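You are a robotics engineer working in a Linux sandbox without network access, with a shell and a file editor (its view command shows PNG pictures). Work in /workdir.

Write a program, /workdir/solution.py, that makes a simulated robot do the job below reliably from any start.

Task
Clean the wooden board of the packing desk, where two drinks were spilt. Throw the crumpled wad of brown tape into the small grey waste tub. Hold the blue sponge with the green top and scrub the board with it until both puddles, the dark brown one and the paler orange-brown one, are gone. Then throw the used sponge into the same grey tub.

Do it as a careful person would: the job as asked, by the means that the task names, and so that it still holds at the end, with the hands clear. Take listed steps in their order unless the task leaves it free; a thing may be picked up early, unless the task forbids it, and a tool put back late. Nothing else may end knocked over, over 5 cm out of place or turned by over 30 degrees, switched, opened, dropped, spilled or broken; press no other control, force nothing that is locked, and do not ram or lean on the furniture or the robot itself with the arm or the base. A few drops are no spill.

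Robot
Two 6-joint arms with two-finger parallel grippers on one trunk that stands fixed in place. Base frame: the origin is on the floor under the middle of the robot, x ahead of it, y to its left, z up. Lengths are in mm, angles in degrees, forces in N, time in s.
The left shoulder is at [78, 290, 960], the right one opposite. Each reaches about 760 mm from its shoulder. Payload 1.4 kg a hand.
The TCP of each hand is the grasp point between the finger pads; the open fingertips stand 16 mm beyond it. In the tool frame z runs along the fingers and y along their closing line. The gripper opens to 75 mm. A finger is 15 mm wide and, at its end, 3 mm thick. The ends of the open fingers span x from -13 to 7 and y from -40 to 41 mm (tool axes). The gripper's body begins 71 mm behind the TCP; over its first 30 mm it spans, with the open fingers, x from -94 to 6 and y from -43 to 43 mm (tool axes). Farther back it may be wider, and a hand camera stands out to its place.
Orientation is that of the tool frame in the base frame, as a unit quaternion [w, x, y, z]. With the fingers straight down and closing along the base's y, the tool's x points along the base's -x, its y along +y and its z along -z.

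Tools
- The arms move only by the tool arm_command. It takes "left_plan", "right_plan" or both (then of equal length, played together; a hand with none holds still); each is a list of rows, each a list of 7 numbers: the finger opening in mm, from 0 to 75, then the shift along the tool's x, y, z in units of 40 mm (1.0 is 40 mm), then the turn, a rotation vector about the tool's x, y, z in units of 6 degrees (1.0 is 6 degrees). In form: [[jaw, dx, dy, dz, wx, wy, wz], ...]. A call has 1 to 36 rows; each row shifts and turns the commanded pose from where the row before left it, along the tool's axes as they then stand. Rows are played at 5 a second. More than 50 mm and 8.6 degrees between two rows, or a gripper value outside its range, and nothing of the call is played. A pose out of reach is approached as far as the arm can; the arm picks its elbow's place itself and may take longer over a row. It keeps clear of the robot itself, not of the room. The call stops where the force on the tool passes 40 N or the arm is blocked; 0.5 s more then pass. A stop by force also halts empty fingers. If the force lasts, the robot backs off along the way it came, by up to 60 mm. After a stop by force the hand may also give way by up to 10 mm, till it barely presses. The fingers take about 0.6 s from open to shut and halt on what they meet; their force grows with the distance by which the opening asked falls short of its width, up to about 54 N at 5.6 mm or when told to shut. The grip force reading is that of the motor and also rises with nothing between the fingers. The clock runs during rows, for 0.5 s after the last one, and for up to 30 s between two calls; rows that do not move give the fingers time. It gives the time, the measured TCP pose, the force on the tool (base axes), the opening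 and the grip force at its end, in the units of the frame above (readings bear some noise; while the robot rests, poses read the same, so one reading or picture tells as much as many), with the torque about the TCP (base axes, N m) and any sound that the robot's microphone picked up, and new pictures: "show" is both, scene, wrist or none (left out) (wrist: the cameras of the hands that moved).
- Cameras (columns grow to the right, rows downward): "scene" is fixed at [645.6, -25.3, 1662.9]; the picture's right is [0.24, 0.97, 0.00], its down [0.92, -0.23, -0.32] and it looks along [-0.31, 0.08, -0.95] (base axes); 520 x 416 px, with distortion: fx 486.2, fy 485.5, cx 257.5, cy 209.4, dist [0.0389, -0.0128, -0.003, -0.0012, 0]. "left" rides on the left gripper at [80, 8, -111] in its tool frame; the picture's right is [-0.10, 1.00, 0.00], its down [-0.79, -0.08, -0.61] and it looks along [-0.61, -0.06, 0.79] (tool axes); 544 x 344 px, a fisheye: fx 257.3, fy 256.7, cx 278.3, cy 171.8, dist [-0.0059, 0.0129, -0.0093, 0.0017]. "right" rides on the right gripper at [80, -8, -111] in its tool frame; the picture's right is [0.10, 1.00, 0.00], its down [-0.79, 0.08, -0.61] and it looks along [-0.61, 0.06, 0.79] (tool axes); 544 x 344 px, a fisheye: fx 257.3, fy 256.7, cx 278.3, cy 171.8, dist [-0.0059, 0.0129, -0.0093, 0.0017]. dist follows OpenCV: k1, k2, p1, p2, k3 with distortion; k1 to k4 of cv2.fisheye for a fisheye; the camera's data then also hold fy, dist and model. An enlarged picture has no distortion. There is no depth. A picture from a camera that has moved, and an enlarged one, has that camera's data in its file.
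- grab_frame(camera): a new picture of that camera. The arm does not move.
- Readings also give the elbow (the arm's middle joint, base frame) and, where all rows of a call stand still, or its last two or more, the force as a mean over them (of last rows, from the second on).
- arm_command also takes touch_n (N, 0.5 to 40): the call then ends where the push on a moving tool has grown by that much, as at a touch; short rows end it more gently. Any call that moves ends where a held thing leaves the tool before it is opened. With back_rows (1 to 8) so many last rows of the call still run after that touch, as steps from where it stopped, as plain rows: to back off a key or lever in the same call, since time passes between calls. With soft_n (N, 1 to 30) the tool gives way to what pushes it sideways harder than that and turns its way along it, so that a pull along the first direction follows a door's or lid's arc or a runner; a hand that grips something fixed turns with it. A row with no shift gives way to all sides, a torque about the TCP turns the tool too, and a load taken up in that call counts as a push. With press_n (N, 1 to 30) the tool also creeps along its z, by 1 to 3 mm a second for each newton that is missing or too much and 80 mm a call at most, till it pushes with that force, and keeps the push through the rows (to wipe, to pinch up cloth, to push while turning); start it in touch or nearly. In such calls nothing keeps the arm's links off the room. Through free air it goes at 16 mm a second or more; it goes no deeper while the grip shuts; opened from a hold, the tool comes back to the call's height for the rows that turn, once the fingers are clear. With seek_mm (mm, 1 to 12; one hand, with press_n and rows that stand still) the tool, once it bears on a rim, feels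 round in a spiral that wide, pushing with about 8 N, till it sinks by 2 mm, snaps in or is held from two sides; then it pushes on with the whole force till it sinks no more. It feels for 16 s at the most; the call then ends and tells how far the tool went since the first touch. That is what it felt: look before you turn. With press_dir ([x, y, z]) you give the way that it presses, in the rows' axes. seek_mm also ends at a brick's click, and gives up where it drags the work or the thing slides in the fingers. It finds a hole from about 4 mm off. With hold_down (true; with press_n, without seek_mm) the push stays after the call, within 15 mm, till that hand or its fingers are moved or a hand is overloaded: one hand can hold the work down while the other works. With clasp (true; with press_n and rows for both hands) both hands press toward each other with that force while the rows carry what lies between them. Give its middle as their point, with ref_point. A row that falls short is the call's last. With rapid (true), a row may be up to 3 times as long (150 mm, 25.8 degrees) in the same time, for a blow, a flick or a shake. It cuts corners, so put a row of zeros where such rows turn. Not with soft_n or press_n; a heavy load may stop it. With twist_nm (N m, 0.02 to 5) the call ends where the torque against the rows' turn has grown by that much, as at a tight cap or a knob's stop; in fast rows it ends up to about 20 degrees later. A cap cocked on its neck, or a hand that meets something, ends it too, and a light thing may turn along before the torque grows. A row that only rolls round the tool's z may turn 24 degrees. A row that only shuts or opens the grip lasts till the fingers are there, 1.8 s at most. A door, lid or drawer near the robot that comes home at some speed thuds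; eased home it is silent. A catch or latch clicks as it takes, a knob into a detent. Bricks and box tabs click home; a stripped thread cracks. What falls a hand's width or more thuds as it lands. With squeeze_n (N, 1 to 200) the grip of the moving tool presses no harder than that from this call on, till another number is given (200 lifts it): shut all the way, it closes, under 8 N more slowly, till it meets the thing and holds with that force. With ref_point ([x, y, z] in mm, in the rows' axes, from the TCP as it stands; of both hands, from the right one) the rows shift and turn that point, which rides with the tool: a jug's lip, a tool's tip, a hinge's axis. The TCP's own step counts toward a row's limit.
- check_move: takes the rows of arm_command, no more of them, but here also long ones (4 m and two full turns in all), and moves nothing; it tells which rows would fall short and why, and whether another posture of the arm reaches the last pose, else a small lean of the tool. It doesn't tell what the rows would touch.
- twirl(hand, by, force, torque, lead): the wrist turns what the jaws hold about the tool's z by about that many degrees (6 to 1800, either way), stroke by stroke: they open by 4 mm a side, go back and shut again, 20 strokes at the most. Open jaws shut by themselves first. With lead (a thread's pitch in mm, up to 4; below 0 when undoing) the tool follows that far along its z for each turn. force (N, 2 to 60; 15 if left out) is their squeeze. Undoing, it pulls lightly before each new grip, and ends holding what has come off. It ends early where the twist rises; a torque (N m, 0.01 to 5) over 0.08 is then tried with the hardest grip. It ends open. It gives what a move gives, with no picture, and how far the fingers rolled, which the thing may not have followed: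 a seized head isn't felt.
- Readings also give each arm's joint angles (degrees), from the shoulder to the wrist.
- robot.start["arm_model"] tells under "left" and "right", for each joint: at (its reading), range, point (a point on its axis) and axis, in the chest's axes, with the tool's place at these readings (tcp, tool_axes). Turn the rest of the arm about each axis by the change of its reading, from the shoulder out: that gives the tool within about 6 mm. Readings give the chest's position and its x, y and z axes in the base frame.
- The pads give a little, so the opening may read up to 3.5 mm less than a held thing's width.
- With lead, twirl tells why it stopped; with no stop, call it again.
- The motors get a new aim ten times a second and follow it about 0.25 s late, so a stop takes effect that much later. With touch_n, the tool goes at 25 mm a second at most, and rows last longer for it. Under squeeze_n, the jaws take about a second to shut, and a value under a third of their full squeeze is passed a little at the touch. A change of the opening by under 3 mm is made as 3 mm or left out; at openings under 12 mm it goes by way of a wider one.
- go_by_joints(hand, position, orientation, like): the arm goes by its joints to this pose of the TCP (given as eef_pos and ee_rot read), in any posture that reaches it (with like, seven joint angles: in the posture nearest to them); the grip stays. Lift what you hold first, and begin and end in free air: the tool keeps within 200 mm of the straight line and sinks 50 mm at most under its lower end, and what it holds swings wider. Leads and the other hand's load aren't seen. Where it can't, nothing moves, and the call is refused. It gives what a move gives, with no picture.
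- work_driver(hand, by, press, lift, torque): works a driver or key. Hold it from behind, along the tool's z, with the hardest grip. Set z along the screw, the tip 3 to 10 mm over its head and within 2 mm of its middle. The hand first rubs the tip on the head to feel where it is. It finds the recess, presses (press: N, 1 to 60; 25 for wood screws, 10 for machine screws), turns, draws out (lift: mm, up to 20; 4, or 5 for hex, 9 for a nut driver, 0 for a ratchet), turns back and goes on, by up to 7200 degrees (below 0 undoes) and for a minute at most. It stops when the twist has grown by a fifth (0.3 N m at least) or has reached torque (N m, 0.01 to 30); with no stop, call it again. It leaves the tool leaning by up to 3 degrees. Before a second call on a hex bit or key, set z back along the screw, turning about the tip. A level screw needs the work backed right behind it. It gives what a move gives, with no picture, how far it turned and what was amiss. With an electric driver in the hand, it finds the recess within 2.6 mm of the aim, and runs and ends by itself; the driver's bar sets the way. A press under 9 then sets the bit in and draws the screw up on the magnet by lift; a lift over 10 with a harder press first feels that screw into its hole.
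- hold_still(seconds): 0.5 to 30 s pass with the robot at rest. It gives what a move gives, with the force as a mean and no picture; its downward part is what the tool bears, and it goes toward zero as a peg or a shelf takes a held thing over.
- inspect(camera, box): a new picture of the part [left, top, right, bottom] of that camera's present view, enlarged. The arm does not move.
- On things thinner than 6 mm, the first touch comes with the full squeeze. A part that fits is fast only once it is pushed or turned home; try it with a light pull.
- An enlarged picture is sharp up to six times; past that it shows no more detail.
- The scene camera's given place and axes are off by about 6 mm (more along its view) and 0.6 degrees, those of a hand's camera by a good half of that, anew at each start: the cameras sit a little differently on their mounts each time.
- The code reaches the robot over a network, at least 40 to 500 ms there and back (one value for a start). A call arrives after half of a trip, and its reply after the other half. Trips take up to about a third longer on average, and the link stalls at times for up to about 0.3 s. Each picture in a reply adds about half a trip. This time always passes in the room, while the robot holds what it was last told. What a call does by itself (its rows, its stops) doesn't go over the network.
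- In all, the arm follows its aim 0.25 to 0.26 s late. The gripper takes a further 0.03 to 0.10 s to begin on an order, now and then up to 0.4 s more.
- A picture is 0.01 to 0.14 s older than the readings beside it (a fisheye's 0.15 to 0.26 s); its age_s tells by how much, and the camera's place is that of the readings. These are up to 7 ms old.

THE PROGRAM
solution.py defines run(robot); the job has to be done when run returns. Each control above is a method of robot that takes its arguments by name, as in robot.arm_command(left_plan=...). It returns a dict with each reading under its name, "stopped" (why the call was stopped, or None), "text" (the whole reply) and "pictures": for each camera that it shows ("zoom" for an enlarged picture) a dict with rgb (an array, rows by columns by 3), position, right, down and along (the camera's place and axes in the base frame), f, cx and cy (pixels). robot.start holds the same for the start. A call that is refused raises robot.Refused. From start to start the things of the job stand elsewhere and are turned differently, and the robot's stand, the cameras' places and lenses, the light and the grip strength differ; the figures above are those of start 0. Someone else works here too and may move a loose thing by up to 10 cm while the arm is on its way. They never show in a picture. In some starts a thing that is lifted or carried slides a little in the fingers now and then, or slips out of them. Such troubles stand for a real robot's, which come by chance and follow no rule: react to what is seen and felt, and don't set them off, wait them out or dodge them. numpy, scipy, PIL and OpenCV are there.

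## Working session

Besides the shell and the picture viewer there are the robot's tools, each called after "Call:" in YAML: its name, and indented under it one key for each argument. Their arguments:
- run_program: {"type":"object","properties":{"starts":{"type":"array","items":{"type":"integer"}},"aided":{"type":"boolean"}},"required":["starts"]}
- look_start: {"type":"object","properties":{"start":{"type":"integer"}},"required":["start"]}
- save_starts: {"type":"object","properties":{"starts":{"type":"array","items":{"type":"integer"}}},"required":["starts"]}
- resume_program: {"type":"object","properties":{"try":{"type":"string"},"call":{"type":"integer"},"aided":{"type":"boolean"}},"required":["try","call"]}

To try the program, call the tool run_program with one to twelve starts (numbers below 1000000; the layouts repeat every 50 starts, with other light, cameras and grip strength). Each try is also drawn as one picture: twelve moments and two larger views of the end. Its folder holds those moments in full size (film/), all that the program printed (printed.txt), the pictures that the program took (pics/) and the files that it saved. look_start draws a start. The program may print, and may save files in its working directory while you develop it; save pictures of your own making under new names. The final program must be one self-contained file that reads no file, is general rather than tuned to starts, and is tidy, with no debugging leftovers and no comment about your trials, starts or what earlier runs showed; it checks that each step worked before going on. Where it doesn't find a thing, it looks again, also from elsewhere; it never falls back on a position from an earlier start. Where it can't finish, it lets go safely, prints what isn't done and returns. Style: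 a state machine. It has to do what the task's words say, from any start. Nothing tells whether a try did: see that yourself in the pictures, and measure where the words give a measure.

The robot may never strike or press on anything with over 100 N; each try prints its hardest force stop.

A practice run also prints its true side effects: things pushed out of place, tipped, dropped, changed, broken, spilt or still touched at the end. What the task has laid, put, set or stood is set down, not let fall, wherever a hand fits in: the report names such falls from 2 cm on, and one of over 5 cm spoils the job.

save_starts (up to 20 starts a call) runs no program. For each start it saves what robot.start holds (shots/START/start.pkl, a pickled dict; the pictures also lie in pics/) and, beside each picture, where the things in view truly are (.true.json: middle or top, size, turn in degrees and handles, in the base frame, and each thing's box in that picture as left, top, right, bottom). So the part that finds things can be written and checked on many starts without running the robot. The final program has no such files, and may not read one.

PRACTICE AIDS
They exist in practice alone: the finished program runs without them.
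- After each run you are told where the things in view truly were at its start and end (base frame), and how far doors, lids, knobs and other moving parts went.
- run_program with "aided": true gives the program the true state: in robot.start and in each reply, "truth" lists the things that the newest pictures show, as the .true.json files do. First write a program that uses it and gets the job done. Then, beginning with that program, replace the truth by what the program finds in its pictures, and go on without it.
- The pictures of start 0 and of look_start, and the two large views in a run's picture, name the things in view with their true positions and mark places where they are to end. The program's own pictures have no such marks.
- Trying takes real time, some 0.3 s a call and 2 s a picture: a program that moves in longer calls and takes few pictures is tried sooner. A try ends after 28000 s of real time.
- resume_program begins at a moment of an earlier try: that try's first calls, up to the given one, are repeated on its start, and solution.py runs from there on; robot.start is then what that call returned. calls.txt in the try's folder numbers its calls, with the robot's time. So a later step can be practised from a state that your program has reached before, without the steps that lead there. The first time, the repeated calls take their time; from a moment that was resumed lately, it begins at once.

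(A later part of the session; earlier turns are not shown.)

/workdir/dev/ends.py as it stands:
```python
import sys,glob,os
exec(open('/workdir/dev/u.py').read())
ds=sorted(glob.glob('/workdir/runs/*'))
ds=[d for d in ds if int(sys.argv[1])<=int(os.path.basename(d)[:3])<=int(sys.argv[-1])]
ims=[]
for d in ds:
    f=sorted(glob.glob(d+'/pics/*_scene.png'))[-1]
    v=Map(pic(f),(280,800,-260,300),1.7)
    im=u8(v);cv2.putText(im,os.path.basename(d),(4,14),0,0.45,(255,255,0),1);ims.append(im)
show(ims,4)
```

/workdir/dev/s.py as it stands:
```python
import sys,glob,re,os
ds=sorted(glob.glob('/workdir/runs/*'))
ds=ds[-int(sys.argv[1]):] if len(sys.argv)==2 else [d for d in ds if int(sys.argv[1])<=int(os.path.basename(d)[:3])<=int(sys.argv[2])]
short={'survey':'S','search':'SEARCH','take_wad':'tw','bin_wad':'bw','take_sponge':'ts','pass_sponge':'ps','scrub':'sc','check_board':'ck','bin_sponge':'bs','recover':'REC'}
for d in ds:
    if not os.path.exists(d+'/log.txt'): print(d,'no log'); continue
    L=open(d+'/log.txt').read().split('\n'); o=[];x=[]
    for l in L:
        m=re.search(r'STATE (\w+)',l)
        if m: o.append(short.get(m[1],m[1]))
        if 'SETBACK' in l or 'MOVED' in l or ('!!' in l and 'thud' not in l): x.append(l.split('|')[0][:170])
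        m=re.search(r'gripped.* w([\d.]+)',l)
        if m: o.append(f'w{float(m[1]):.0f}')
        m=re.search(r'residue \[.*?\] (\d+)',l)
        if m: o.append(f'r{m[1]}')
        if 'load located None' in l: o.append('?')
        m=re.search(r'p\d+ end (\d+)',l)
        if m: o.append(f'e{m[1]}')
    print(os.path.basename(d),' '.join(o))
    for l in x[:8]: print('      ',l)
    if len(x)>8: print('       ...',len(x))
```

Call:
run_program:
  starts: [51,0,21,22,24,25,31,8,57,59,60,61]
  aided: true

```text
start 51: the program ran to its end; ended at 246 s after 118 calls; force stops 0; side effects: none; picture: runs/032_start51/film.png
truly, at the start (base frame, mm): tape wad middle [428.0, -73.0, 760.0], turned -166.0 degrees; desk waste tub middle [550.0, -21.0, 780.0], turned 51.0 degrees; sponge middle [415.0, 148.0, 766.0]; near dust flap of the y-series carton middle [277.0, 383.0, 867.0], turned to 142.0 degrees (shut 0.0, open 150.0); y-series carton tuck flap middle [401.0, 417.0, 957.0], turned to 18.0 degrees (shut 4.0, open 90.0); y-series carton lid middle [402.0, 415.0, 904.0], turned to 100.0 degrees (shut 0.0, open 175.0); lot k pouch middle [458.0, 350.0, 772.0]; lot k pouch middle [457.0, 349.0, 763.0]; lot k pouch middle [455.0, 347.0, 754.0]; protective film middle [561.0, 243.0, 756.0], its own corners [[481.0, 204.0, 756.0], [533.0, 158.0, 756.0], [636.0, 277.0, 756.0], [584.0, 323.0, 756.0]], 100% lying open; filmed phone screen middle [559.0, 240.0, 754.0], turned -41.0 degrees; tuck-top y-series carton middle [361.0, 460.0, 801.0], turned -47.0 degrees; bare phone screen middle [620.0, 175.0, 754.0], turned -48.0 degrees; silicone work mat middle [633.0, 180.0, 751.0], turned -44.0 degrees; far dust flap of the y-series carton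 middle [443.0, 537.0, 867.0], turned to 142.0 degrees (shut 0.0, open 150.0)
truly, at the end (base frame, mm): tape wad middle [545.0, -22.0, 765.0], turned -133.0 degrees; desk waste tub middle [555.0, -14.0, 780.0], turned 56.0 degrees; sponge middle [569.0, -10.0, 785.0]; y-series carton tuck flap middle [401.0, 417.0, 957.0], turned to 18.0 degrees (shut 4.0, open 90.0); y-series carton lid middle [402.0, 415.0, 904.0], turned to 100.0 degrees (shut 0.0, open 175.0); near dust flap of the y-series carton middle [277.0, 383.0, 867.0], turned to 142.0 degrees (shut 0.0, open 150.0); far dust flap of the y-series carton middle [443.0, 537.0, 867.0], turned to 142.0 degrees (shut 0.0, open 150.0); tuck-top y-series carton middle [361.0, 460.0, 801.0], turned -47.0 degrees; lot k pouch middle [458.0, 350.0, 772.0]; lot k pouch middle [457.0, 349.0, 763.0]; ink pad middle [212.0, 523.0, 756.0], turned -45.0 degrees; lot k pouch middle [455.0, 347.0, 754.0]; rubber stamp middle [276.0, 587.0, 789.0], turned -45.0 degrees; batch card middle [361.0, 672.0, 750.0], turned -45.0 degrees; protective film middle [561.0, 243.0, 756.0], its own corners [[481.0, 204.0, 756.0], [533.0, 158.0, 756.0], [636.0, 277.0, 756.0], [584.0, 323.0, 756.0]], 100% lying open; filmed phone screen middle [559.0, 240.0, 754.0], turned -41.0 degrees
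truly, parts that move: near dust flap of the y-series carton turns from 0 (shut) to 150 (open) degrees: 142 at the start, 142 to 142 on the way, 142 at the end; y-series carton tuck flap turns from 4 (shut) to 90 (open) degrees: 18 at the start, 18 to 18 on the way, 18 at the end; y-series carton lid turns from 0 (shut) to 175 (open) degrees: 100 at the start, 100 to 100 on the way, 100 at the end; far dust flap of the y-series carton turns from 0 (shut) to 150 (open) degrees: 142 at the start, 142 to 142 on the way, 142 at the end; contact bar turns from 0 (shut) to 110 (open) degrees: 110 at the start, 110 to 110 on the way, 110 at the end
Done.

start 0: the program ran to its end; ended at 352 s after 177 calls; force stops 0; side effects: none; picture: runs/032_start0/film.png
truly, at the start (base frame, mm): tape wad middle [454.0, -75.0, 760.0], turned 140.0 degrees; desk waste tub middle [542.0, -17.0, 780.0], turned -50.0 degrees; sponge middle [402.0, 207.0, 766.0]; near dust flap of the y-series carton middle [312.0, 419.0, 867.0], turned to 142.0 degrees (shut 0.0, open 150.0); y-series carton tuck flap middle [436.0, 452.0, 957.0], turned to 18.0 degrees (shut 4.0, open 90.0); y-series carton lid middle [437.0, 451.0, 904.0], turned to 100.0 degrees (shut 0.0, open 175.0); lot k pouch middle [493.0, 385.0, 772.0]; lot k pouch middle [492.0, 384.0, 763.0]; lot k pouch middle [490.0, 382.0, 754.0]; protective film middle [597.0, 278.0, 756.0], its own corners [[516.0, 239.0, 756.0], [568.0, 194.0, 756.0], [672.0, 313.0, 756.0], [619.0, 358.0, 756.0]], 100% lying open; filmed phone screen middle [594.0, 276.0, 754.0], turned -41.0 degrees; tuck-top y-series carton middle [396.0, 495.0, 801.0], turned -47.0 degrees; bare phone screen middle [655.0, 210.0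, 754.0], turned -48.0 degrees; silicone work mat middle [668.0, 216.0, 751.0], turned -44.0 degrees
truly, at the end (base frame, mm): tape wad middle [529.0, -41.0, 761.0], turned 151.0 degrees; desk waste tub middle [534.0, -15.0, 780.0], turned -55.0 degrees; sponge middle [530.0, -11.0, 779.0]; near dust flap of the y-series carton middle [312.0, 419.0, 867.0], turned to 142.0 degrees (shut 0.0, open 150.0); y-series carton tuck flap middle [436.0, 452.0, 957.0], turned to 18.0 degrees (shut 4.0, open 90.0); y-series carton lid middle [437.0, 451.0, 904.0], turned to 100.0 degrees (shut 0.0, open 175.0); tuck-top y-series carton middle [396.0, 495.0, 801.0], turned -47.0 degrees; lot k pouch middle [493.0, 385.0, 772.0]; lot k pouch middle [492.0, 384.0, 763.0]; ink pad middle [247.0, 559.0, 756.0], turned -45.0 degrees; lot k pouch middle [490.0, 382.0, 754.0]; rubber stamp middle [311.0, 622.0, 789.0], turned -45.0 degrees; protective film middle [597.0, 278.0, 756.0], its own corners [[516.0, 239.0, 756.0], [568.0, 194.0, 756.0], [672.0, 313.0, 756.0], [619.0, 358.0, 756.0]], 100% lying open; filmed phone screen middle [594.0, 276.0, 754.0], turned -41.0 degrees
truly, parts that move: near dust flap of the y-series carton turns from 0 (shut) to 150 (open) degrees: 142 at the start, 142 to 142 on the way, 142 at the end; y-series carton tuck flap turns from 4 (shut) to 90 (open) degrees: 18 at the start, 18 to 18 on the way, 18 at the end; y-series carton lid turns from 0 (shut) to 175 (open) degrees: 100 at the start, 100 to 100 on the way, 100 at the end; far dust flap of the y-series carton turns from 0 (shut) to 150 (open) degrees: 142 at the start, 142 to 142 on the way, 142 at the end; tester switch turns from -12 (shut) to 12 (open) degrees: -12 at the start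, -12 to -12 on the way, -12 at the end
Done.

start 21: the program ran to its end; ended at 252 s after 115 calls; force stops 0; side effects: none; picture: runs/032_start21/film.png
truly, at the start (base frame, mm): tape wad middle [428.0, 96.0, 760.0], turned -146.0 degrees; desk waste tub middle [485.0, 38.0, 780.0], turned 135.0 degrees; sponge middle [368.0, 172.0, 766.0]; near dust flap of the y-series carton middle [242.0, 419.0, 867.0], turned to 142.0 degrees (shut 0.0, open 150.0); y-series carton tuck flap middle [365.0, 452.0, 957.0], turned to 18.0 degrees (shut 4.0, open 90.0); y-series carton lid middle [366.0, 451.0, 904.0], turned to 100.0 degrees (shut 0.0, open 175.0); protective film middle [526.0, 278.0, 756.0], its own corners [[445.0, 239.0, 756.0], [498.0, 194.0, 756.0], [601.0, 313.0, 756.0], [549.0, 358.0, 756.0]], 100% lying open; filmed phone screen middle [523.0, 276.0, 754.0], turned -41.0 degrees; lot k pouch middle [422.0, 385.0, 772.0]; lot k pouch middle [421.0, 384.0, 763.0]; lot k pouch middle [419.0, 382.0, 754.0]; bare phone screen middle [585.0, 210.0, 754.0], turned -48.0 degrees; silicone work mat middle [597.0, 216.0, 751.0], turned -44.0 degrees; tuck-top y-series carton middle [325.0, 495.0, 801.0], turned -47.0 degrees; lot h pouch middle [664.0, 144.0, 756.0]
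truly, at the end (base frame, mm): tape wad middle [466.0, 61.0, 762.0], turned -168.0 degrees; desk waste tub middle [485.0, 38.0, 780.0], turned 135.0 degrees; sponge middle [490.0, 28.0, 779.0]; y-series carton tuck flap middle [365.0, 452.0, 957.0], turned to 18.0 degrees (shut 4.0, open 90.0); y-series carton lid middle [366.0, 451.0, 904.0], turned to 100.0 degrees (shut 0.0, open 175.0); near dust flap of the y-series carton middle [242.0, 419.0, 867.0], turned to 142.0 degrees (shut 0.0, open 150.0); far dust flap of the y-series carton middle [407.0, 573.0, 867.0], turned to 142.0 degrees (shut 0.0, open 150.0); tuck-top y-series carton middle [325.0, 495.0, 801.0], turned -47.0 degrees; lot k pouch middle [422.0, 385.0, 772.0]; lot k pouch middle [421.0, 384.0, 763.0]; lot k pouch middle [419.0, 382.0, 754.0]; ink pad middle [177.0, 559.0, 756.0], turned -45.0 degrees; rubber stamp middle [240.0, 622.0, 789.0], turned -45.0 degrees; protective film middle [526.0, 278.0, 756.0], its own corners [[445.0, 239.0, 756.0], [498.0, 194.0, 756.0], [601.0, 313.0, 756.0], [549.0, 358.0, 756.0]], 100% lying open; filmed phone screen middle [523.0, 276.0, 754.0], turned -41.0 degrees; kitchen scale tare button middle [593.0, 530.0, 769.0], slid to -0.0 (shut 0.0, open 2.0)
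truly, parts that move: near dust flap of the y-series carton turns from 0 (shut) to 150 (open) degrees: 142 at the start, 142 to 142 on the way, 142 at the end; y-series carton tuck flap turns from 4 (shut) to 90 (open) degrees: 18 at the start, 18 to 18 on the way, 18 at the end; y-series carton lid turns from 0 (shut) to 175 (open) degrees: 100 at the start, 100 to 100 on the way, 100 at the end; far dust flap of the y-series carton turns from 0 (shut) to 150 (open) degrees: 142 at the start, 142 to 142 on the way, 142 at the end; kitchen scale tare button slides from 0 (shut) to 2 (open) mm: -0 at the start, -0 to -0 on the way, -0 at the end; tester switch turns from -12 (shut) to 12 (open) degrees: -12 at the start, -12 to -12 on the way, -12 at the end
Done.

start 22: the program ran to its end; ended at 246 s after 123 calls; force stops 0; side effects: none; picture: runs/032_start22/film.png
truly, at the start (base frame, mm): tape wad middle [490.0, 10.0, 760.0], turned 165.0 degrees; desk waste tub middle [587.0, 35.0, 780.0], turned 45.0 degrees; sponge middle [451.0, 194.0, 766.0]; near dust flap of the y-series carton middle [313.0, 419.0, 867.0], turned to 142.0 degrees (shut 0.0, open 150.0); y-series carton tuck flap middle [436.0, 452.0, 957.0], turned to 18.0 degrees (shut 4.0, open 90.0); y-series carton lid middle [437.0, 451.0, 904.0], turned to 100.0 degrees (shut 0.0, open 175.0); lot k pouch middle [493.0, 385.0, 772.0]; lot k pouch middle [492.0, 384.0, 763.0]; lot k pouch middle [490.0, 382.0, 754.0]; protective film middle [597.0, 278.0, 756.0], its own corners [[516.0, 239.0, 756.0], [568.0, 194.0, 756.0], [672.0, 313.0, 756.0], [620.0, 358.0, 756.0]], 100% lying open; filmed phone screen middle [594.0, 276.0, 754.0], turned -41.0 degrees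; tuck-top y-series carton middle [396.0, 495.0, 801.0], turned -47.0 degrees; bare phone screen middle [655.0, 210.0, 754.0], turned -48.0 degrees; silicone work mat middle [668.0, 216.0, 751.0], turned -44.0 degrees
truly, at the end (base frame, mm): tape wad middle [561.0, 46.0, 765.0], turned -167.0 degrees; desk waste tub middle [593.0, 28.0, 780.0], turned 48.0 degrees; sponge middle [589.0, 31.0, 783.0]; near dust flap of the y-series carton middle [313.0, 419.0, 867.0], turned to 142.0 degrees (shut 0.0, open 150.0); y-series carton tuck flap middle [436.0, 452.0, 957.0], turned to 18.0 degrees (shut 4.0, open 90.0); y-series carton lid middle [437.0, 451.0, 904.0], turned to 100.0 degrees (shut 0.0, open 175.0); tuck-top y-series carton middle [396.0, 495.0, 801.0], turned -47.0 degrees; far dust flap of the y-series carton middle [478.0, 573.0, 867.0], turned to 142.0 degrees (shut 0.0, open 150.0); ink pad middle [247.0, 559.0, 756.0], turned -45.0 degrees; lot k pouch middle [493.0, 385.0, 772.0]; lot k pouch middle [492.0, 384.0, 763.0]; lot k pouch middle [490.0, 382.0, 754.0]; rubber stamp middle [311.0, 622.0, 789.0], turned -45.0 degrees; protective film middle [597.0, 278.0, 756.0], its own corners [[516.0, 239.0, 756.0], [568.0, 194.0, 756.0], [672.0, 313.0, 756.0], [620.0, 358.0, 756.0]], 100% lying open; filmed phone screen middle [594.0, 276.0, 754.0], turned -41.0 degrees; batch card middle [396.0, 707.0, 750.0], turned -45.0 degrees
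truly, parts that move: near dust flap of the y-series carton turns from 0 (shut) to 150 (open) degrees: 142 at the start, 142 to 142 on the way, 142 at the end; y-series carton tuck flap turns from 4 (shut) to 90 (open) degrees: 18 at the start, 18 to 18 on the way, 18 at the end; y-series carton lid turns from 0 (shut) to 175 (open) degrees: 100 at the start, 100 to 100 on the way, 100 at the end; far dust flap of the y-series carton turns from 0 (shut) to 150 (open) degrees: 142 at the start, 142 to 142 on the way, 142 at the end; tester switch turns from -12 (shut) to 12 (open) degrees: -12 at the start, -12 to -12 on the way, -12 at the end; contact bar turns from 0 (shut) to 110 (open) degrees: 110 at the start, 110 to 110 on the way, 110 at the end
Done.

start 24: the program ran to its end; ended at 302 s after 141 calls; force stops 0; side effects: none; picture: runs/032_start24/film.png
truly, at the start (base frame, mm): tape wad middle [559.0, -62.0, 760.0], turned 129.0 degrees; desk waste tub middle [673.0, 13.0, 780.0], turned -41.0 degrees; sponge middle [591.0, 122.0, 766.0]; near dust flap of the y-series carton middle [383.0, 419.0, 867.0], turned to 142.0 degrees (shut 0.0, open 150.0); y-series carton tuck flap middle [507.0, 452.0, 957.0], turned to 18.0 degrees (shut 4.0, open 90.0); y-series carton lid middle [508.0, 451.0, 904.0], turned to 100.0 degrees (shut 0.0, open 175.0); lot k pouch middle [563.0, 385.0, 772.0]; lot k pouch middle [562.0, 384.0, 763.0]; lot k pouch middle [561.0, 382.0, 754.0]; tuck-top y-series carton middle [466.0, 495.0, 801.0], turned -47.0 degrees
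truly, at the end (base frame, mm): tape wad middle [655.0, 30.0, 766.0], turned -158.0 degrees; desk waste tub middle [673.0, 13.0, 780.0], turned -41.0 degrees; sponge middle [674.0, 14.0, 782.0]; near dust flap of the y-series carton middle [383.0, 419.0, 867.0], turned to 142.0 degrees (shut 0.0, open 150.0); y-series carton lid middle [508.0, 451.0, 904.0], turned to 100.0 degrees (shut 0.0, open 175.0); tuck-top y-series carton middle [466.0, 495.0, 801.0], turned -47.0 degrees; lot k pouch middle [563.0, 385.0, 772.0]; lot k pouch middle [562.0, 384.0, 763.0]; lot k pouch middle [561.0, 382.0, 754.0]
truly, parts that move: near dust flap of the y-series carton turns from 0 (shut) to 150 (open) degrees: 142 at the start, 142 to 142 on the way, 142 at the end; y-series carton tuck flap turns from 4 (shut) to 90 (open) degrees: 18 at the start, 18 to 18 on the way, 18 at the end; y-series carton lid turns from 0 (shut) to 175 (open) degrees: 100 at the start, 100 to 100 on the way, 100 at the end; far dust flap of the y-series carton turns from 0 (shut) to 150 (open) degrees: 142 at the start, 142 to 142 on the way, 142 at the end; contact bar turns from 0 (shut) to 110 (open) degrees: 110 at the start, 110 to 110 on the way, 110 at the end; tester switch turns from -12 (shut) to 12 (open) degrees: -12 at the start, -12 to -12 on the way, -12 at the end; test key slides from 0 (shut) to 2 (open) mm: -0 at the start, -0 to -0 on the way, -0 at the end
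Done.

start 25: the program ran to its end; ended at 347 s after 159 calls; force stops 0; side effects: none; picture: runs/032_start25/film.png
truly, at the start (base frame, mm): tape wad middle [507.0, -85.0, 760.0], turned 8.0 degrees; desk waste tub middle [552.0, 0.0, 780.0], turned 45.0 degrees; sponge middle [364.0, 147.0, 766.0]; near dust flap of the y-series carton middle [277.0, 383.0, 867.0], turned to 142.0 degrees (shut 0.0, open 150.0); y-series carton tuck flap middle [400.0, 417.0, 957.0], turned to 18.0 degrees (shut 4.0, open 90.0); y-series carton lid middle [402.0, 416.0, 904.0], turned to 100.0 degrees (shut 0.0, open 175.0); lot k pouch middle [457.0, 350.0, 772.0]; lot k pouch middle [456.0, 349.0, 763.0]; lot k pouch middle [455.0, 347.0, 754.0]; protective film middle [561.0, 243.0, 756.0], its own corners [[481.0, 204.0, 756.0], [533.0, 158.0, 756.0], [636.0, 277.0, 756.0], [584.0, 323.0, 756.0]], 100% lying open; filmed phone screen middle [559.0, 241.0, 754.0], turned -41.0 degrees; bare phone screen middle [620.0, 175.0, 754.0], turned -48.0 degrees; tuck-top y-series carton middle [360.0, 460.0, 801.0], turned -47.0 degrees; silicone work mat middle [633.0, 181.0, 751.0], turned -44.0 degrees
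truly, at the end (base frame, mm): desk waste tub middle [552.0, 0.0, 780.0], turned 45.0 degrees; sponge middle [542.0, 4.0, 781.0]; y-series carton tuck flap middle [400.0, 417.0, 957.0], turned to 18.0 degrees (shut 4.0, open 90.0); y-series carton lid middle [402.0, 416.0, 904.0], turned to 100.0 degrees (shut 0.0, open 175.0); near dust flap of the y-series carton middle [277.0, 383.0, 867.0], turned to 142.0 degrees (shut 0.0, open 150.0); far dust flap of the y-series carton middle [442.0, 538.0, 867.0], turned to 142.0 degrees (shut 0.0, open 150.0); tuck-top y-series carton middle [360.0, 460.0, 801.0], turned -47.0 degrees; lot k pouch middle [457.0, 350.0, 772.0]; lot k pouch middle [456.0, 349.0, 763.0]; rubber stamp middle [276.0, 587.0, 789.0], turned -45.0 degrees; lot k pouch middle [455.0, 347.0, 754.0]; batch card middle [360.0, 672.0, 750.0], turned -45.0 degrees; protective film middle [561.0, 243.0, 756.0], its own corners [[481.0, 204.0, 756.0], [533.0, 158.0, 756.0], [636.0, 277.0, 756.0], [584.0, 323.0, 756.0]], 100% lying open; filmed phone screen middle [559.0, 241.0, 754.0], turned -41.0 degrees
truly, parts that move: near dust flap of the y-series carton turns from 0 (shut) to 150 (open) degrees: 142 at the start, 142 to 142 on the way, 142 at the end; y-series carton tuck flap turns from 4 (shut) to 90 (open) degrees: 18 at the start, 18 to 18 on the way, 18 at the end; y-series carton lid turns from 0 (shut) to 175 (open) degrees: 100 at the start, 100 to 100 on the way, 100 at the end; far dust flap of the y-series carton turns from 0 (shut) to 150 (open) degrees: 142 at the start, 142 to 142 on the way, 142 at the end; contact bar turns from 0 (shut) to 110 (open) degrees: 110 at the start, 110 to 110 on the way, 110 at the end; tester switch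 turns from -12 (shut) to 12 (open) degrees: -12 at the start, -12 to -12 on the way, -12 at the end; test key slides from 0 (shut) to 2 (open) mm: -0 at the start, -0 to -0 on the way, -0 at the end
Done.

start 31: the program ran to its end; ended at 293 s after 147 calls; force stops 0; side effects: none; picture: runs/032_start31/film.png
truly, at the start (base frame, mm): tape wad middle [628.0, -66.0, 760.0], turned -99.0 degrees; desk waste tub middle [658.0, 35.0, 780.0], turned 45.0 degrees; sponge middle [579.0, 138.0, 766.0]; near dust flap of the y-series carton middle [383.0, 419.0, 867.0], turned to 142.0 degrees (shut 0.0, open 150.0); y-series carton tuck flap middle [507.0, 452.0, 957.0], turned to 18.0 degrees (shut 4.0, open 90.0); y-series carton lid middle [508.0, 451.0, 904.0], turned to 100.0 degrees (shut 0.0, open 175.0); lot k pouch middle [564.0, 385.0, 772.0]; lot k pouch middle [563.0, 384.0, 763.0]; lot k pouch middle [561.0, 382.0, 754.0]
truly, at the end (base frame, mm): desk waste tub middle [658.0, 36.0, 780.0], turned 45.0 degrees; sponge middle [671.0, 42.0, 780.0]; lot k pouch middle [564.0, 385.0, 772.0]; lot k pouch middle [563.0, 384.0, 763.0]; lot k pouch middle [561.0, 382.0, 754.0]
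truly, parts that move: near dust flap of the y-series carton turns from 0 (shut) to 150 (open) degrees: 142 at the start, 142 to 142 on the way, 142 at the end; y-series carton tuck flap turns from 4 (shut) to 90 (open) degrees: 18 at the start, 18 to 18 on the way, 18 at the end; y-series carton lid turns from 0 (shut) to 175 (open) degrees: 100 at the start, 100 to 100 on the way, 100 at the end; far dust flap of the y-series carton turns from 0 (shut) to 150 (open) degrees: 142 at the start, 142 to 142 on the way, 142 at the end; contact bar turns from 0 (shut) to 110 (open) degrees: 110 at the start, 110 to 110 on the way, 110 at the end; tester switch turns from -12 (shut) to 12 (open) degrees: -12 at the start, -12 to -12 on the way, -12 at the end; test key slides from 0 (shut) to 2 (open) mm: -0 at the start, -0 to -0 on the way, -0 at the end
Done.

start 8: the program ran to its end; ended at 545 s after 302 calls; force stops 0; side effects: none; picture: runs/032_start8/film.png
truly, at the start (base frame, mm): tape wad middle [504.0, 59.0, 760.0], turned -141.0 degrees; desk waste tub middle [622.0, 71.0, 780.0], turned 45.0 degrees; sponge middle [456.0, 262.0, 766.0]; near dust flap of the y-series carton middle [348.0, 454.0, 867.0], turned to 142.0 degrees (shut 0.0, open 150.0); y-series carton tuck flap middle [471.0, 487.0, 957.0], turned to 18.0 degrees (shut 4.0, open 90.0); y-series carton lid middle [473.0, 486.0, 904.0], turned to 100.0 degrees (shut 0.0, open 175.0); lot k pouch middle [528.0, 420.0, 772.0]; lot k pouch middle [527.0, 420.0, 763.0]; lot k pouch middle [526.0, 417.0, 754.0]
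truly, at the end (base frame, mm): tape wad middle [635.0, -23.0, 764.0], turned -162.0 degrees; desk waste tub middle [636.0, -21.0, 780.0], turned 47.0 degrees; sponge middle [406.0, 219.0, 766.0]; near dust flap of the y-series carton middle [348.0, 454.0, 867.0], turned to 142.0 degrees (shut 0.0, open 150.0); y-series carton tuck flap middle [471.0, 487.0, 957.0], turned to 18.0 degrees (shut 4.0, open 90.0); y-series carton lid middle [473.0, 486.0, 904.0], turned to 100.0 degrees (shut 0.0, open 175.0); tuck-top y-series carton middle [431.0, 530.0, 801.0], turned -47.0 degrees; ink pad middle [283.0, 594.0, 756.0], turned -45.0 degrees; lot k pouch middle [528.0, 420.0, 772.0]; lot k pouch middle [527.0, 420.0, 763.0]; lot k pouch middle [526.0, 417.0, 754.0]; protective film middle [632.0, 313.0, 756.0], its own corners [[552.0, 274.0, 756.0], [604.0, 229.0, 756.0], [707.0, 348.0, 756.0], [655.0, 393.0, 756.0]], 100% lying open; filmed phone screen middle [629.0, 311.0, 754.0], turned -41.0 degrees
truly, parts that move: near dust flap of the y-series carton turns from 0 (shut) to 150 (open) degrees: 142 at the start, 142 to 142 on the way, 142 at the end; y-series carton tuck flap turns from 4 (shut) to 90 (open) degrees: 18 at the start, 18 to 18 on the way, 18 at the end; y-series carton lid turns from 0 (shut) to 175 (open) degrees: 100 at the start, 100 to 100 on the way, 100 at the end; far dust flap of the y-series carton turns from 0 (shut) to 150 (open) degrees: 142 at the start, 142 to 142 on the way, 142 at the end; contact bar turns from 0 (shut) to 110 (open) degrees: 110 at the start, 110 to 110 on the way, 110 at the end
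clear_tub: there is no room to slide the tub to
clear_tub: there is no room to slide the tub to
clear_tub: there is no room to slide the tub to
check_board: a puddle's place is out of sight
check_board: a puddle's place is out of sight
check_board: a puddle's place is out of sight
check_board: a puddle's place is out of sight
check_board: a puddle's place is out of sight
check_board: a puddle's place is out of sight
check_board: a puddle's place is out of sight
check_board: a puddle's place is out of sight
check_board: a puddle's place is out of sight
Not done: the board is not clean; the sponge is not in the tub

start 57: the program ran to its end; ended at 342 s after 152 calls; force stops 0; side effects: none; picture: runs/032_start57/film.png
truly, at the start (base frame, mm): tape wad middle [419.0, -34.0, 760.0], turned -156.0 degrees; desk waste tub middle [543.0, 45.0, 780.0], turned 132.0 degrees; sponge middle [387.0, 218.0, 766.0]; near dust flap of the y-series carton middle [277.0, 454.0, 867.0], turned to 142.0 degrees (shut 0.0, open 150.0); y-series carton tuck flap middle [400.0, 488.0, 957.0], turned to 18.0 degrees (shut 4.0, open 90.0); y-series carton lid middle [402.0, 486.0, 904.0], turned to 100.0 degrees (shut 0.0, open 175.0); lot k pouch middle [457.0, 420.0, 772.0]; lot k pouch middle [456.0, 420.0, 763.0]; protective film middle [561.0, 314.0, 756.0], its own corners [[481.0, 275.0, 756.0], [533.0, 229.0, 756.0], [636.0, 348.0, 756.0], [584.0, 394.0, 756.0]], 100% lying open; filmed phone screen middle [558.0, 311.0, 754.0], turned -41.0 degrees; lot k pouch middle [455.0, 418.0, 754.0]; bare phone screen middle [620.0, 246.0, 754.0], turned -48.0 degrees; silicone work mat middle [633.0, 251.0, 751.0], turned -44.0 degrees; tuck-top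 y-series carton middle [360.0, 530.0, 801.0], turned -47.0 degrees
truly, at the end (base frame, mm): tape wad middle [561.0, 78.0, 762.0], turned -56.0 degrees; desk waste tub middle [544.0, 50.0, 780.0], turned 132.0 degrees; sponge middle [539.0, 58.0, 780.0]; y-series carton tuck flap middle [400.0, 488.0, 957.0], turned to 18.0 degrees (shut 4.0, open 90.0); near dust flap of the y-series carton middle [277.0, 454.0, 867.0], turned to 142.0 degrees (shut 0.0, open 150.0); y-series carton lid middle [402.0, 486.0, 904.0], turned to 100.0 degrees (shut 0.0, open 175.0); tuck-top y-series carton middle [360.0, 530.0, 801.0], turned -47.0 degrees; far dust flap of the y-series carton middle [442.0, 608.0, 867.0], turned to 142.0 degrees (shut 0.0, open 150.0); lot k pouch middle [457.0, 420.0, 772.0]; lot k pouch middle [456.0, 420.0, 763.0]; lot k pouch middle [455.0, 418.0, 754.0]; ink pad middle [212.0, 594.0, 756.0], turned -45.0 degrees; rubber stamp middle [276.0, 658.0, 789.0], turned -45.0 degrees; protective film middle [561.0, 314.0, 756.0], its own corners [[481.0, 275.0, 756.0], [533.0, 229.0, 756.0], [636.0, 348.0, 756.0], [584.0, 394.0, 756.0]], 100% lying open; filmed phone screen middle [558.0, 311.0, 754.0], turned -41.0 degrees
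truly, parts that move: near dust flap of the y-series carton turns from 0 (shut) to 150 (open) degrees: 142 at the start, 142 to 142 on the way, 142 at the end; y-series carton tuck flap turns from 4 (shut) to 90 (open) degrees: 18 at the start, 18 to 18 on the way, 18 at the end; y-series carton lid turns from 0 (shut) to 175 (open) degrees: 100 at the start, 100 to 100 on the way, 100 at the end; far dust flap of the y-series carton turns from 0 (shut) to 150 (open) degrees: 142 at the start, 142 to 142 on the way, 142 at the end; contact bar turns from 0 (shut) to 110 (open) degrees: 110 at the start, 110 to 110 on the way, 110 at the end; tester switch turns from -12 (shut) to 12 (open) degrees: -12 at the start, -12 to -12 on the way, -12 at the end
Done.

start 59: the program ran to its end; ended at 353 s after 165 calls; force stops 0; side effects: none; picture: runs/032_start59/film.png
truly, at the start (base frame, mm): tape wad middle [587.0, -118.0, 760.0], turned -159.0 degrees; desk waste tub middle [621.0, 27.0, 780.0], turned -52.0 degrees; sponge middle [562.0, 153.0, 766.0]; near dust flap of the y-series carton middle [383.0, 419.0, 867.0], turned to 142.0 degrees (shut 0.0, open 150.0); y-series carton tuck flap middle [507.0, 452.0, 957.0], turned to 18.0 degrees (shut 4.0, open 90.0); y-series carton lid middle [508.0, 451.0, 904.0], turned to 100.0 degrees (shut 0.0, open 175.0); lot k pouch middle [564.0, 385.0, 772.0]; lot k pouch middle [563.0, 384.0, 763.0]; lot k pouch middle [561.0, 382.0, 754.0]; tuck-top y-series carton middle [467.0, 495.0, 801.0], turned -47.0 degrees
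truly, at the end (base frame, mm): desk waste tub middle [647.0, -30.0, 780.0], turned -51.0 degrees; sponge middle [643.0, -19.0, 782.0]; near dust flap of the y-series carton middle [383.0, 419.0, 867.0], turned to 142.0 degrees (shut 0.0, open 150.0); y-series carton tuck flap middle [507.0, 452.0, 957.0], turned to 18.0 degrees (shut 4.0, open 90.0); y-series carton lid middle [508.0, 451.0, 904.0], turned to 100.0 degrees (shut 0.0, open 175.0); tuck-top y-series carton middle [467.0, 495.0, 801.0], turned -47.0 degrees; ink pad middle [318.0, 559.0, 756.0], turned -45.0 degrees; far dust flap of the y-series carton middle [549.0, 573.0, 867.0], turned to 142.0 degrees (shut 0.0, open 150.0); rubber stamp middle [382.0, 622.0, 789.0], turned -45.0 degrees; lot k pouch middle [564.0, 385.0, 772.0]; lot k pouch middle [563.0, 384.0, 763.0]; lot k pouch middle [561.0, 382.0, 754.0]
truly, parts that move: near dust flap of the y-series carton turns from 0 (shut) to 150 (open) degrees: 142 at the start, 142 to 142 on the way, 142 at the end; y-series carton tuck flap turns from 4 (shut) to 90 (open) degrees: 18 at the start, 18 to 18 on the way, 18 at the end; y-series carton lid turns from 0 (shut) to 175 (open) degrees: 100 at the start, 100 to 100 on the way, 100 at the end; far dust flap of the y-series carton turns from 0 (shut) to 150 (open) degrees: 142 at the start, 142 to 142 on the way, 142 at the end; contact bar turns from 0 (shut) to 110 (open) degrees: 110 at the start, 110 to 110 on the way, 110 at the end; tester switch turns from -12 (shut) to 12 (open) degrees: -12 at the start, -12 to -12 on the way, -12 at the end; test key slides from 0 (shut) to 2 (open) mm: -0 at the start, -0 to -0 on the way, -0 at the end
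Done.

start 60: the program ran to its end; ended at 403 s after 187 calls; force stops 0; side effects: none; picture: runs/032_start60/film.png
truly, at the start (base frame, mm): tape wad middle [471.0, -29.0, 760.0], turned -146.0 degrees; desk waste tub middle [542.0, 55.0, 780.0], turned 51.0 degrees; sponge middle [462.0, 187.0, 766.0]; near dust flap of the y-series carton middle [277.0, 454.0, 867.0], turned to 142.0 degrees (shut 0.0, open 150.0); y-series carton tuck flap middle [400.0, 488.0, 957.0], turned to 18.0 degrees (shut 4.0, open 90.0); y-series carton lid middle [402.0, 486.0, 904.0], turned to 100.0 degrees (shut 0.0, open 175.0); lot k pouch middle [457.0, 420.0, 772.0]; protective film middle [561.0, 314.0, 756.0], its own corners [[481.0, 275.0, 756.0], [533.0, 229.0, 756.0], [636.0, 348.0, 756.0], [584.0, 394.0, 756.0]], 100% lying open; filmed phone screen middle [558.0, 311.0, 754.0], turned -41.0 degrees; lot k pouch middle [456.0, 420.0, 763.0]; lot k pouch middle [455.0, 418.0, 754.0]; bare phone screen middle [620.0, 246.0, 754.0], turned -48.0 degrees; silicone work mat middle [633.0, 251.0, 751.0], turned -44.0 degrees; tuck-top y-series carton middle [360.0, 530.0, 801.0], turned -47.0 degrees
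truly, at the end (base frame, mm): tape wad middle [502.0, 90.0, 764.0], turned -88.0 degrees; desk waste tub middle [542.0, 76.0, 780.0], turned 54.0 degrees; sponge middle [544.0, 68.0, 796.0]; y-series carton tuck flap middle [400.0, 488.0, 957.0], turned to 18.0 degrees (shut 4.0, open 90.0); near dust flap of the y-series carton middle [277.0, 454.0, 867.0], turned to 142.0 degrees (shut 0.0, open 150.0); y-series carton lid middle [402.0, 486.0, 904.0], turned to 100.0 degrees (shut 0.0, open 175.0); tuck-top y-series carton middle [360.0, 530.0, 801.0], turned -47.0 degrees; lot k pouch middle [457.0, 420.0, 772.0]; lot k pouch middle [456.0, 420.0, 763.0]; lot k pouch middle [455.0, 418.0, 754.0]; protective film middle [561.0, 314.0, 756.0], its own corners [[481.0, 275.0, 756.0], [533.0, 229.0, 756.0], [636.0, 348.0, 756.0], [584.0, 394.0, 756.0]], 100% lying open; filmed phone screen middle [558.0, 311.0, 754.0], turned -41.0 degrees; bare phone screen middle [620.0, 246.0, 754.0], turned -48.0 degrees
truly, parts that move: near dust flap of the y-series carton turns from 0 (shut) to 150 (open) degrees: 142 at the start, 142 to 142 on the way, 142 at the end; y-series carton tuck flap turns from 4 (shut) to 90 (open) degrees: 18 at the start, 18 to 18 on the way, 18 at the end; y-series carton lid turns from 0 (shut) to 175 (open) degrees: 100 at the start, 100 to 100 on the way, 100 at the end; far dust flap of the y-series carton turns from 0 (shut) to 150 (open) degrees: 142 at the start, 142 to 142 on the way, 142 at the end; tester switch turns from -12 (shut) to 12 (open) degrees: -12 at the start, -12 to -12 on the way, -12 at the end; contact bar turns from 0 (shut) to 110 (open) degrees: 110 at the start, 110 to 110 on the way, 110 at the end; test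 key slides from 0 (shut) to 2 (open) mm: -0 at the start, -0 to -0 on the way, -0 at the end
Done.

start 61: the program ran to its end; ended at 374 s after 241 calls; force stops 0; side effects: none; picture: runs/032_start61/film.png
truly, at the start (base frame, mm): tape wad middle [512.0, -11.0, 760.0], turned 101.0 degrees; desk waste tub middle [595.0, 90.0, 780.0], turned -55.0 degrees; sponge middle [504.0, 210.0, 766.0]; near dust flap of the y-series carton middle [348.0, 454.0, 867.0], turned to 142.0 degrees (shut 0.0, open 150.0); y-series carton tuck flap middle [471.0, 488.0, 957.0], turned to 18.0 degrees (shut 4.0, open 90.0); y-series carton lid middle [472.0, 486.0, 904.0], turned to 100.0 degrees (shut 0.0, open 175.0); lot k pouch middle [528.0, 420.0, 772.0]; lot k pouch middle [527.0, 420.0, 763.0]; lot k pouch middle [525.0, 418.0, 754.0]; tuck-top y-series carton middle [431.0, 531.0, 801.0], turned -47.0 degrees; protective film middle [632.0, 314.0, 756.0], its own corners [[551.0, 275.0, 756.0], [604.0, 229.0, 756.0], [707.0, 348.0, 756.0], [655.0, 394.0, 756.0]], 100% lying open; filmed phone screen middle [629.0, 311.0, 754.0], turned -41.0 degrees
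truly, at the end (base frame, mm): tape wad middle [619.0, 105.0, 764.0], turned 49.0 degrees; desk waste tub middle [595.0, 90.0, 780.0], turned -55.0 degrees; sponge middle [400.0, 228.0, 783.0]; lot k pouch middle [528.0, 420.0, 772.0]; lot k pouch middle [527.0, 420.0, 763.0]; lot k pouch middle [525.0, 418.0, 754.0]; protective film middle [632.0, 314.0, 756.0], its own corners [[551.0, 275.0, 756.0], [604.0, 229.0, 756.0], [707.0, 348.0, 756.0], [655.0, 394.0, 756.0]], 100% lying open; filmed phone screen middle [629.0, 311.0, 754.0], turned -41.0 degrees
truly, parts that move: near dust flap of the y-series carton turns from 0 (shut) to 150 (open) degrees: 142 at the start, 142 to 142 on the way, 142 at the end; y-series carton tuck flap turns from 4 (shut) to 90 (open) degrees: 18 at the start, 18 to 18 on the way, 18 at the end; y-series carton lid turns from 0 (shut) to 175 (open) degrees: 100 at the start, 100 to 100 on the way, 100 at the end; far dust flap of the y-series carton turns from 0 (shut) to 150 (open) degrees: 142 at the start, 142 to 142 on the way, 142 at the end; contact bar turns from 0 (shut) to 110 (open) degrees: 110 at the start, 110 to 110 on the way, 110 at the end
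not in sight: the sponge
not in sight: the sponge
not in sight: the sponge
not in sight: the sponge
not in sight: the sponge
not in sight: the sponge
not in sight: the sponge
Not done: the board is not clean; the sponge is not in the tub
```

```bash
cd /workdir && python3 dev/s.py 12 | cut -c1-220; python3 dev/ends.py 32; grep -v '^   td' runs/032_start61/log.txt | cut -c1-250 | sed -n '17,42p'; echo;  grep -e ' survey B' runs/032_start8/log.txt runs/032_start59/log.txt | cut -c1-200 | uniq -f3 | head
```

```text
032_start0 S tw w23 bw S ts ps w36 S ts w33 sc sc ck r0 r288 sc ck r0 r0 bs bs S e0 e0
       #162 t328 p36 TUB MOVED 
032_start21 S tw w23 bw S ts w32 sc sc ck r0 r0 bs S e0 e0
032_start22 S tw w27 bw bw S ts w34 sc sc ck r0 r0 bs S e0 e0
       #28 t45 p6 TUB MOVED 
032_start24 S tw w25 bw S ts ps w19 S ts w34 sc sc ck r0 r0 bs S e0 e0
032_start25 S tw w25 bw S ts ps w33 S ts w34 sc sc ck r64 r0 sc ck r0 r0 bs S e0 e0
032_start31 S tw w26 bw S ts ps w35 S ts w34 sc sc ck r0 r0 bs S e0 e0
032_start51 S tw w25 bw S ts w34 sc sc ck r0 r0 bs bs S e0 e0
       #103 t219 p26 TUB MOVED 
032_start57 S tw w25 bw S ts w31 sc sc ck r51 r43 sc sc ck r0 r0 bs S e0 e0
032_start59 S tw w25 bw bw S ts ps w32 S ts w34 sc sc ck r0 r312 sc ck r0 r0 bs S e0 e0
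       #27 t43 p6 TUB MOVED 
032_start60 S SEARCH tw w25 bw S ts ps w35 S ts w32 sc sc ck r223 r0 sc sc ck r0 r0 bs S e0 e0
       #143 t293 p41 TUB MOVED 
032_start61 S tw w25 bw S ts ps w26 S SEARCH S SEARCH S SEARCH S SEARCH S SEARCH S SEARCH S SEARCH S
032_start8 S tw w25 bw bw S clear_tub REC S clear_tub REC S clear_tub REC S ts ps w34 S ts w33 sc sc ck r0 REC ck r0 REC ck r0 REC ck r0 REC ck r0 REC ck r0 REC ck r0 REC ck r0 REC ck r0 REC e0 e9999
       #29 t48 p6 TUB MOVED 
       #42 t74 p10 SETBACK there is no room to slide the tub to 
       #48 t85 p12 SETBACK there is no room to slide the tub to 
       #54 t96 p14 SETBACK there is no room to slide the tub to 
       #164 t328 p41 SETBACK a puddle's place is out of sight 
       #179 t350 p46 SETBACK a puddle's place is out of sight 
       #194 t373 p51 SETBACK a puddle's place is out of sight 
       #209 t395 p56 SETBACK a puddle's place is out of sight 
       ... 13
#32 t57 p8 in tub True False |r [ 268.5 -439.4  999.7] [-30.3  12.2  -0.5] w0.0 F[ 1.4  1.7 -1.5]
#32 t57 p8 survey Box([595.2  83.3] yaw 34 foot 750.0) Box([508.3 204.3] yaw -80 foot 750.0) None <[431.1  85. ] [ 652.8 -104. ]> |r [ 268.5 -439.4  999.7] [-30.3  12.2  -0.5] w0.0 F[ 1.4  1.7 -1.5]
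#32 t57 p8 STATE take_sponge 
#32 t57 p8 STATE pass_sponge 
#32 t57 p8 stage Pose([507.3 210.2 779.5] [-80.2  25.    0. ]) Pose([400.6 203.  779.5] [55.9 25.   0. ]) |r [ 268.5 -439.4  999.7] [-30.3  12.2  -0.5] w0.0 F[ 1.4  1.7 -1.5]
#34 t64 p9 sponge seen <Box([510.5 214.6] yaw -78 foot 780.5) m0.20 l2.8> |l [503.3 233.6 867.8] [-80.1  25.    0.6] w74.9 F[-5.5 -0.5 -0.7] T:sponge[504. 210. 766.]
#36 t67 p10 sponge seen <Box([507.4 212. ] yaw -78 foot 782.2) m0.25 l3.9> |l [509.7 218.3 827.2] [-78.5  25.5   3.6] w74.9 F[-0.2  0.5  1.8] T:sponge[504. 210. 766.]
#45 t76 p10 felt -7.59 Pose([504.1 216.4 790. ] [-77.9  25.    3.6]) |l [507.5 216.  770.4] [-77.9  25.6   4. ] w74.9 F[-2.3  0.4  7.6] T:sponge[494. 207. 783.]
#48 t80 p10 down |l [507.8 216.2 781.5] [-77.9  25.6   4.1] w74.9 F[-0.3  0.3  1.6] T:sponge[493. 207. 783.]
#50 t85 p11 gripped |l [508.  217.2 780.2] [-77.7  25.4   4.3] w25.5 F[-2.8  0.   2.3] T:sponge[508. 210. 782.]
#57 t97 p11 put |l [401.5 208.4 775.8] [55.9 25.1  3.6] w25.5 F[-2.2  0.5  6.4] T:sponge[407. 225. 781.]
#61 t108 p11 let go |l [396.9 210.7 820.5] [55.8 24.8  5. ] w11.8 F[-2.4  1.8  0. ] T:sponge[399. 229. 782.]
#65 t112 p11 put |l [409.7 204.6 805.4] [55.8 25.6  2. ] w11.8 F[-0.9 -1.   8.5] T:sponge[406. 226. 777.]
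#69 t123 p11 let go |l [398.2 209.4 855.2] [55.7 24.7  4.8] w0.0 F[-0.2  0.6 -1.2] T:sponge[400. 228. 783.]
#69 t123 p11 STATE survey 
#73 t130 p13 in tub True False |l [ 301.5  389.7 1029.2] [20.  18.4  0. ] w0.0 F[-1.1 -0.5 -0.6]
#73 t130 p13 survey Box([595.3  83.3] yaw 34 foot 750.0) None None <[431.1  85. ] [ 652.8 -103.9]> |l [ 301.5  389.7 1029.2] [20.  18.4  0. ] w0.0 F[-1.1 -0.5 -0.6]
#73 t130 p13 STATE search 
#95 t164 p27 in tub True False |l [ 301.9  388.6 1028.8] [20.  18.   0.2] w0.0 F[-3.3 -0.9 -3.7]
#95 t164 p27 search Box([595.3  83.3] yaw 34 foot 750.0) None None <[449.3  66.8] [ 693.9 -133.4]> |l [ 301.9  388.6 1028.8] [20.  18.   0.2] w0.0 F[-3.3 -0.9 -3.7]
#95 t164 p27 STATE survey 
#97 t164 p29 in tub True False |l [ 301.9  388.6 1028.8] [20.  18.   0.2] w0.0 F[-3.3 -0.9 -3.7]
#97 t164 p29 survey Box([595.3  83.3] yaw 34 foot 750.0) None None <[449.3  66.8] [ 693.9 -133.4]> |l [ 301.9  388.6 1028.8] [20.  18.   0.2] w0.0 F[-3.3 -0.9 -3.7]
#97 t164 p29 STATE search 
#119 t198 p43 in tub True False |l [ 301.5  389.9 1028.7] [20.1 18.   0.1] w0.0 F[-1.5  0.1 -1.7]
#119 t198 p43 search Box([595.3  83.3] yaw 34 foot 750.0) None None <[449.3  66.8] [ 694.1 -133.4] [ 641.9 -100.1]> |l [ 301.5  389.9 1028.7] [20.1 18.   0.1] w0.0 F[-1.5  0.1 -1.7]

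runs/032_start8/log.txt:#3 t7 p1 survey Box([618.9  74.7] yaw -44 foot 750.0) Box([450.5 266.1] yaw -8 foot 750.0) Box([502.9  59.3] yaw 39 foot 750.0) <[426.4  89.8] [650.1 -99. ]> |r [ 269.6 -439.5 
runs/032_start8/log.txt:#42 t74 p10 survey Box([633.9 -19.8] yaw -42 foot 750.0) Box([450.5 266.4] yaw -8 foot 750.0) None <[426.4  89.8] [ 653.1 -119.1]> |r [ 267.9 -440.8 1001.8] [-30.1  12.3  -0.4]
runs/032_start8/log.txt:#48 t85 p12 survey Box([634.  -19.8] yaw -42 foot 750.0) Box([450.6 266.4] yaw -8 foot 750.0) None <[426.4  89.8] [ 653.1 -119.1]> |r [ 268.7 -441.4 1003.4] [-30.1  11.9  -0. ]
runs/032_start8/log.txt:#54 t96 p14 survey Box([634.  -19.7] yaw -42 foot 750.0) Box([450.4 264.8] yaw -5 foot 750.0) None <[426.4  89.8] [ 653.1 -119.1]> |r [ 268.1 -441.1 1003.6] [-30.   12.1  -0.1]
runs/032_start8/log.txt:#60 t108 p16 survey Box([634.1 -19.7] yaw -41 foot 750.0) Box([454.6 263.3] yaw -5 foot 750.0) None <[426.4  89.8] [ 653.1 -119.1]> |r [ 267.3 -439.9 1001.6] [-30.   11.8  -0.1
runs/032_start8/log.txt:#88 t161 p21 survey Box([634.  -19.7] yaw -42 foot 750.0) Box([396.9 207.1] yaw 54 foot 750.0) None <[426.4  89.8] [ 653.1 -119.1]> |l [ 296.8  391.5 1028.6] [20.2 18.   0.2] w
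runs/032_start59/log.txt:#2 t4 p1 survey Box([631.  37.] yaw 38 foot 750.0) Box([573.6 163.4] yaw -83 foot 750.0) Box([ 597.8 -107.3] yaw 20 foot 750.0) <[473.5  62.8] [ 695.  -123.7]> |l [ 298.2  387
runs/032_start59/log.txt:#40 t67 p10 survey Box([655.9 -20.4] yaw 39 foot 750.0) Box([573.6 163.3] yaw -83 foot 750.0) None <[473.5  62.9] [ 695.  -123.7]> |r [ 270.4 -441.1  998.9] [-30.   12.2  -0.4
runs/032_start59/log.txt:#71 t126 p15 survey Box([656.  -20.5] yaw 39 foot 750.0) Box([435.9 183.3] yaw 48 foot 750.0) None <[473.5  62.9] [ 695.  -123.7]> |l [ 298.4  389.6 1029.1] [20.  18.2  0.4] w
runs/032_start59/log.txt:#163 t351 p37 survey Box([656.  -20.5] yaw 39 foot 750.0) Box([660.   -1.2] yaw 38 foot 750.0) None <[473.5  62.9] [ 695.  -123.7]> |r [ 266.7 -439.3 1000.5] [-30.4  12.3  -0.
```

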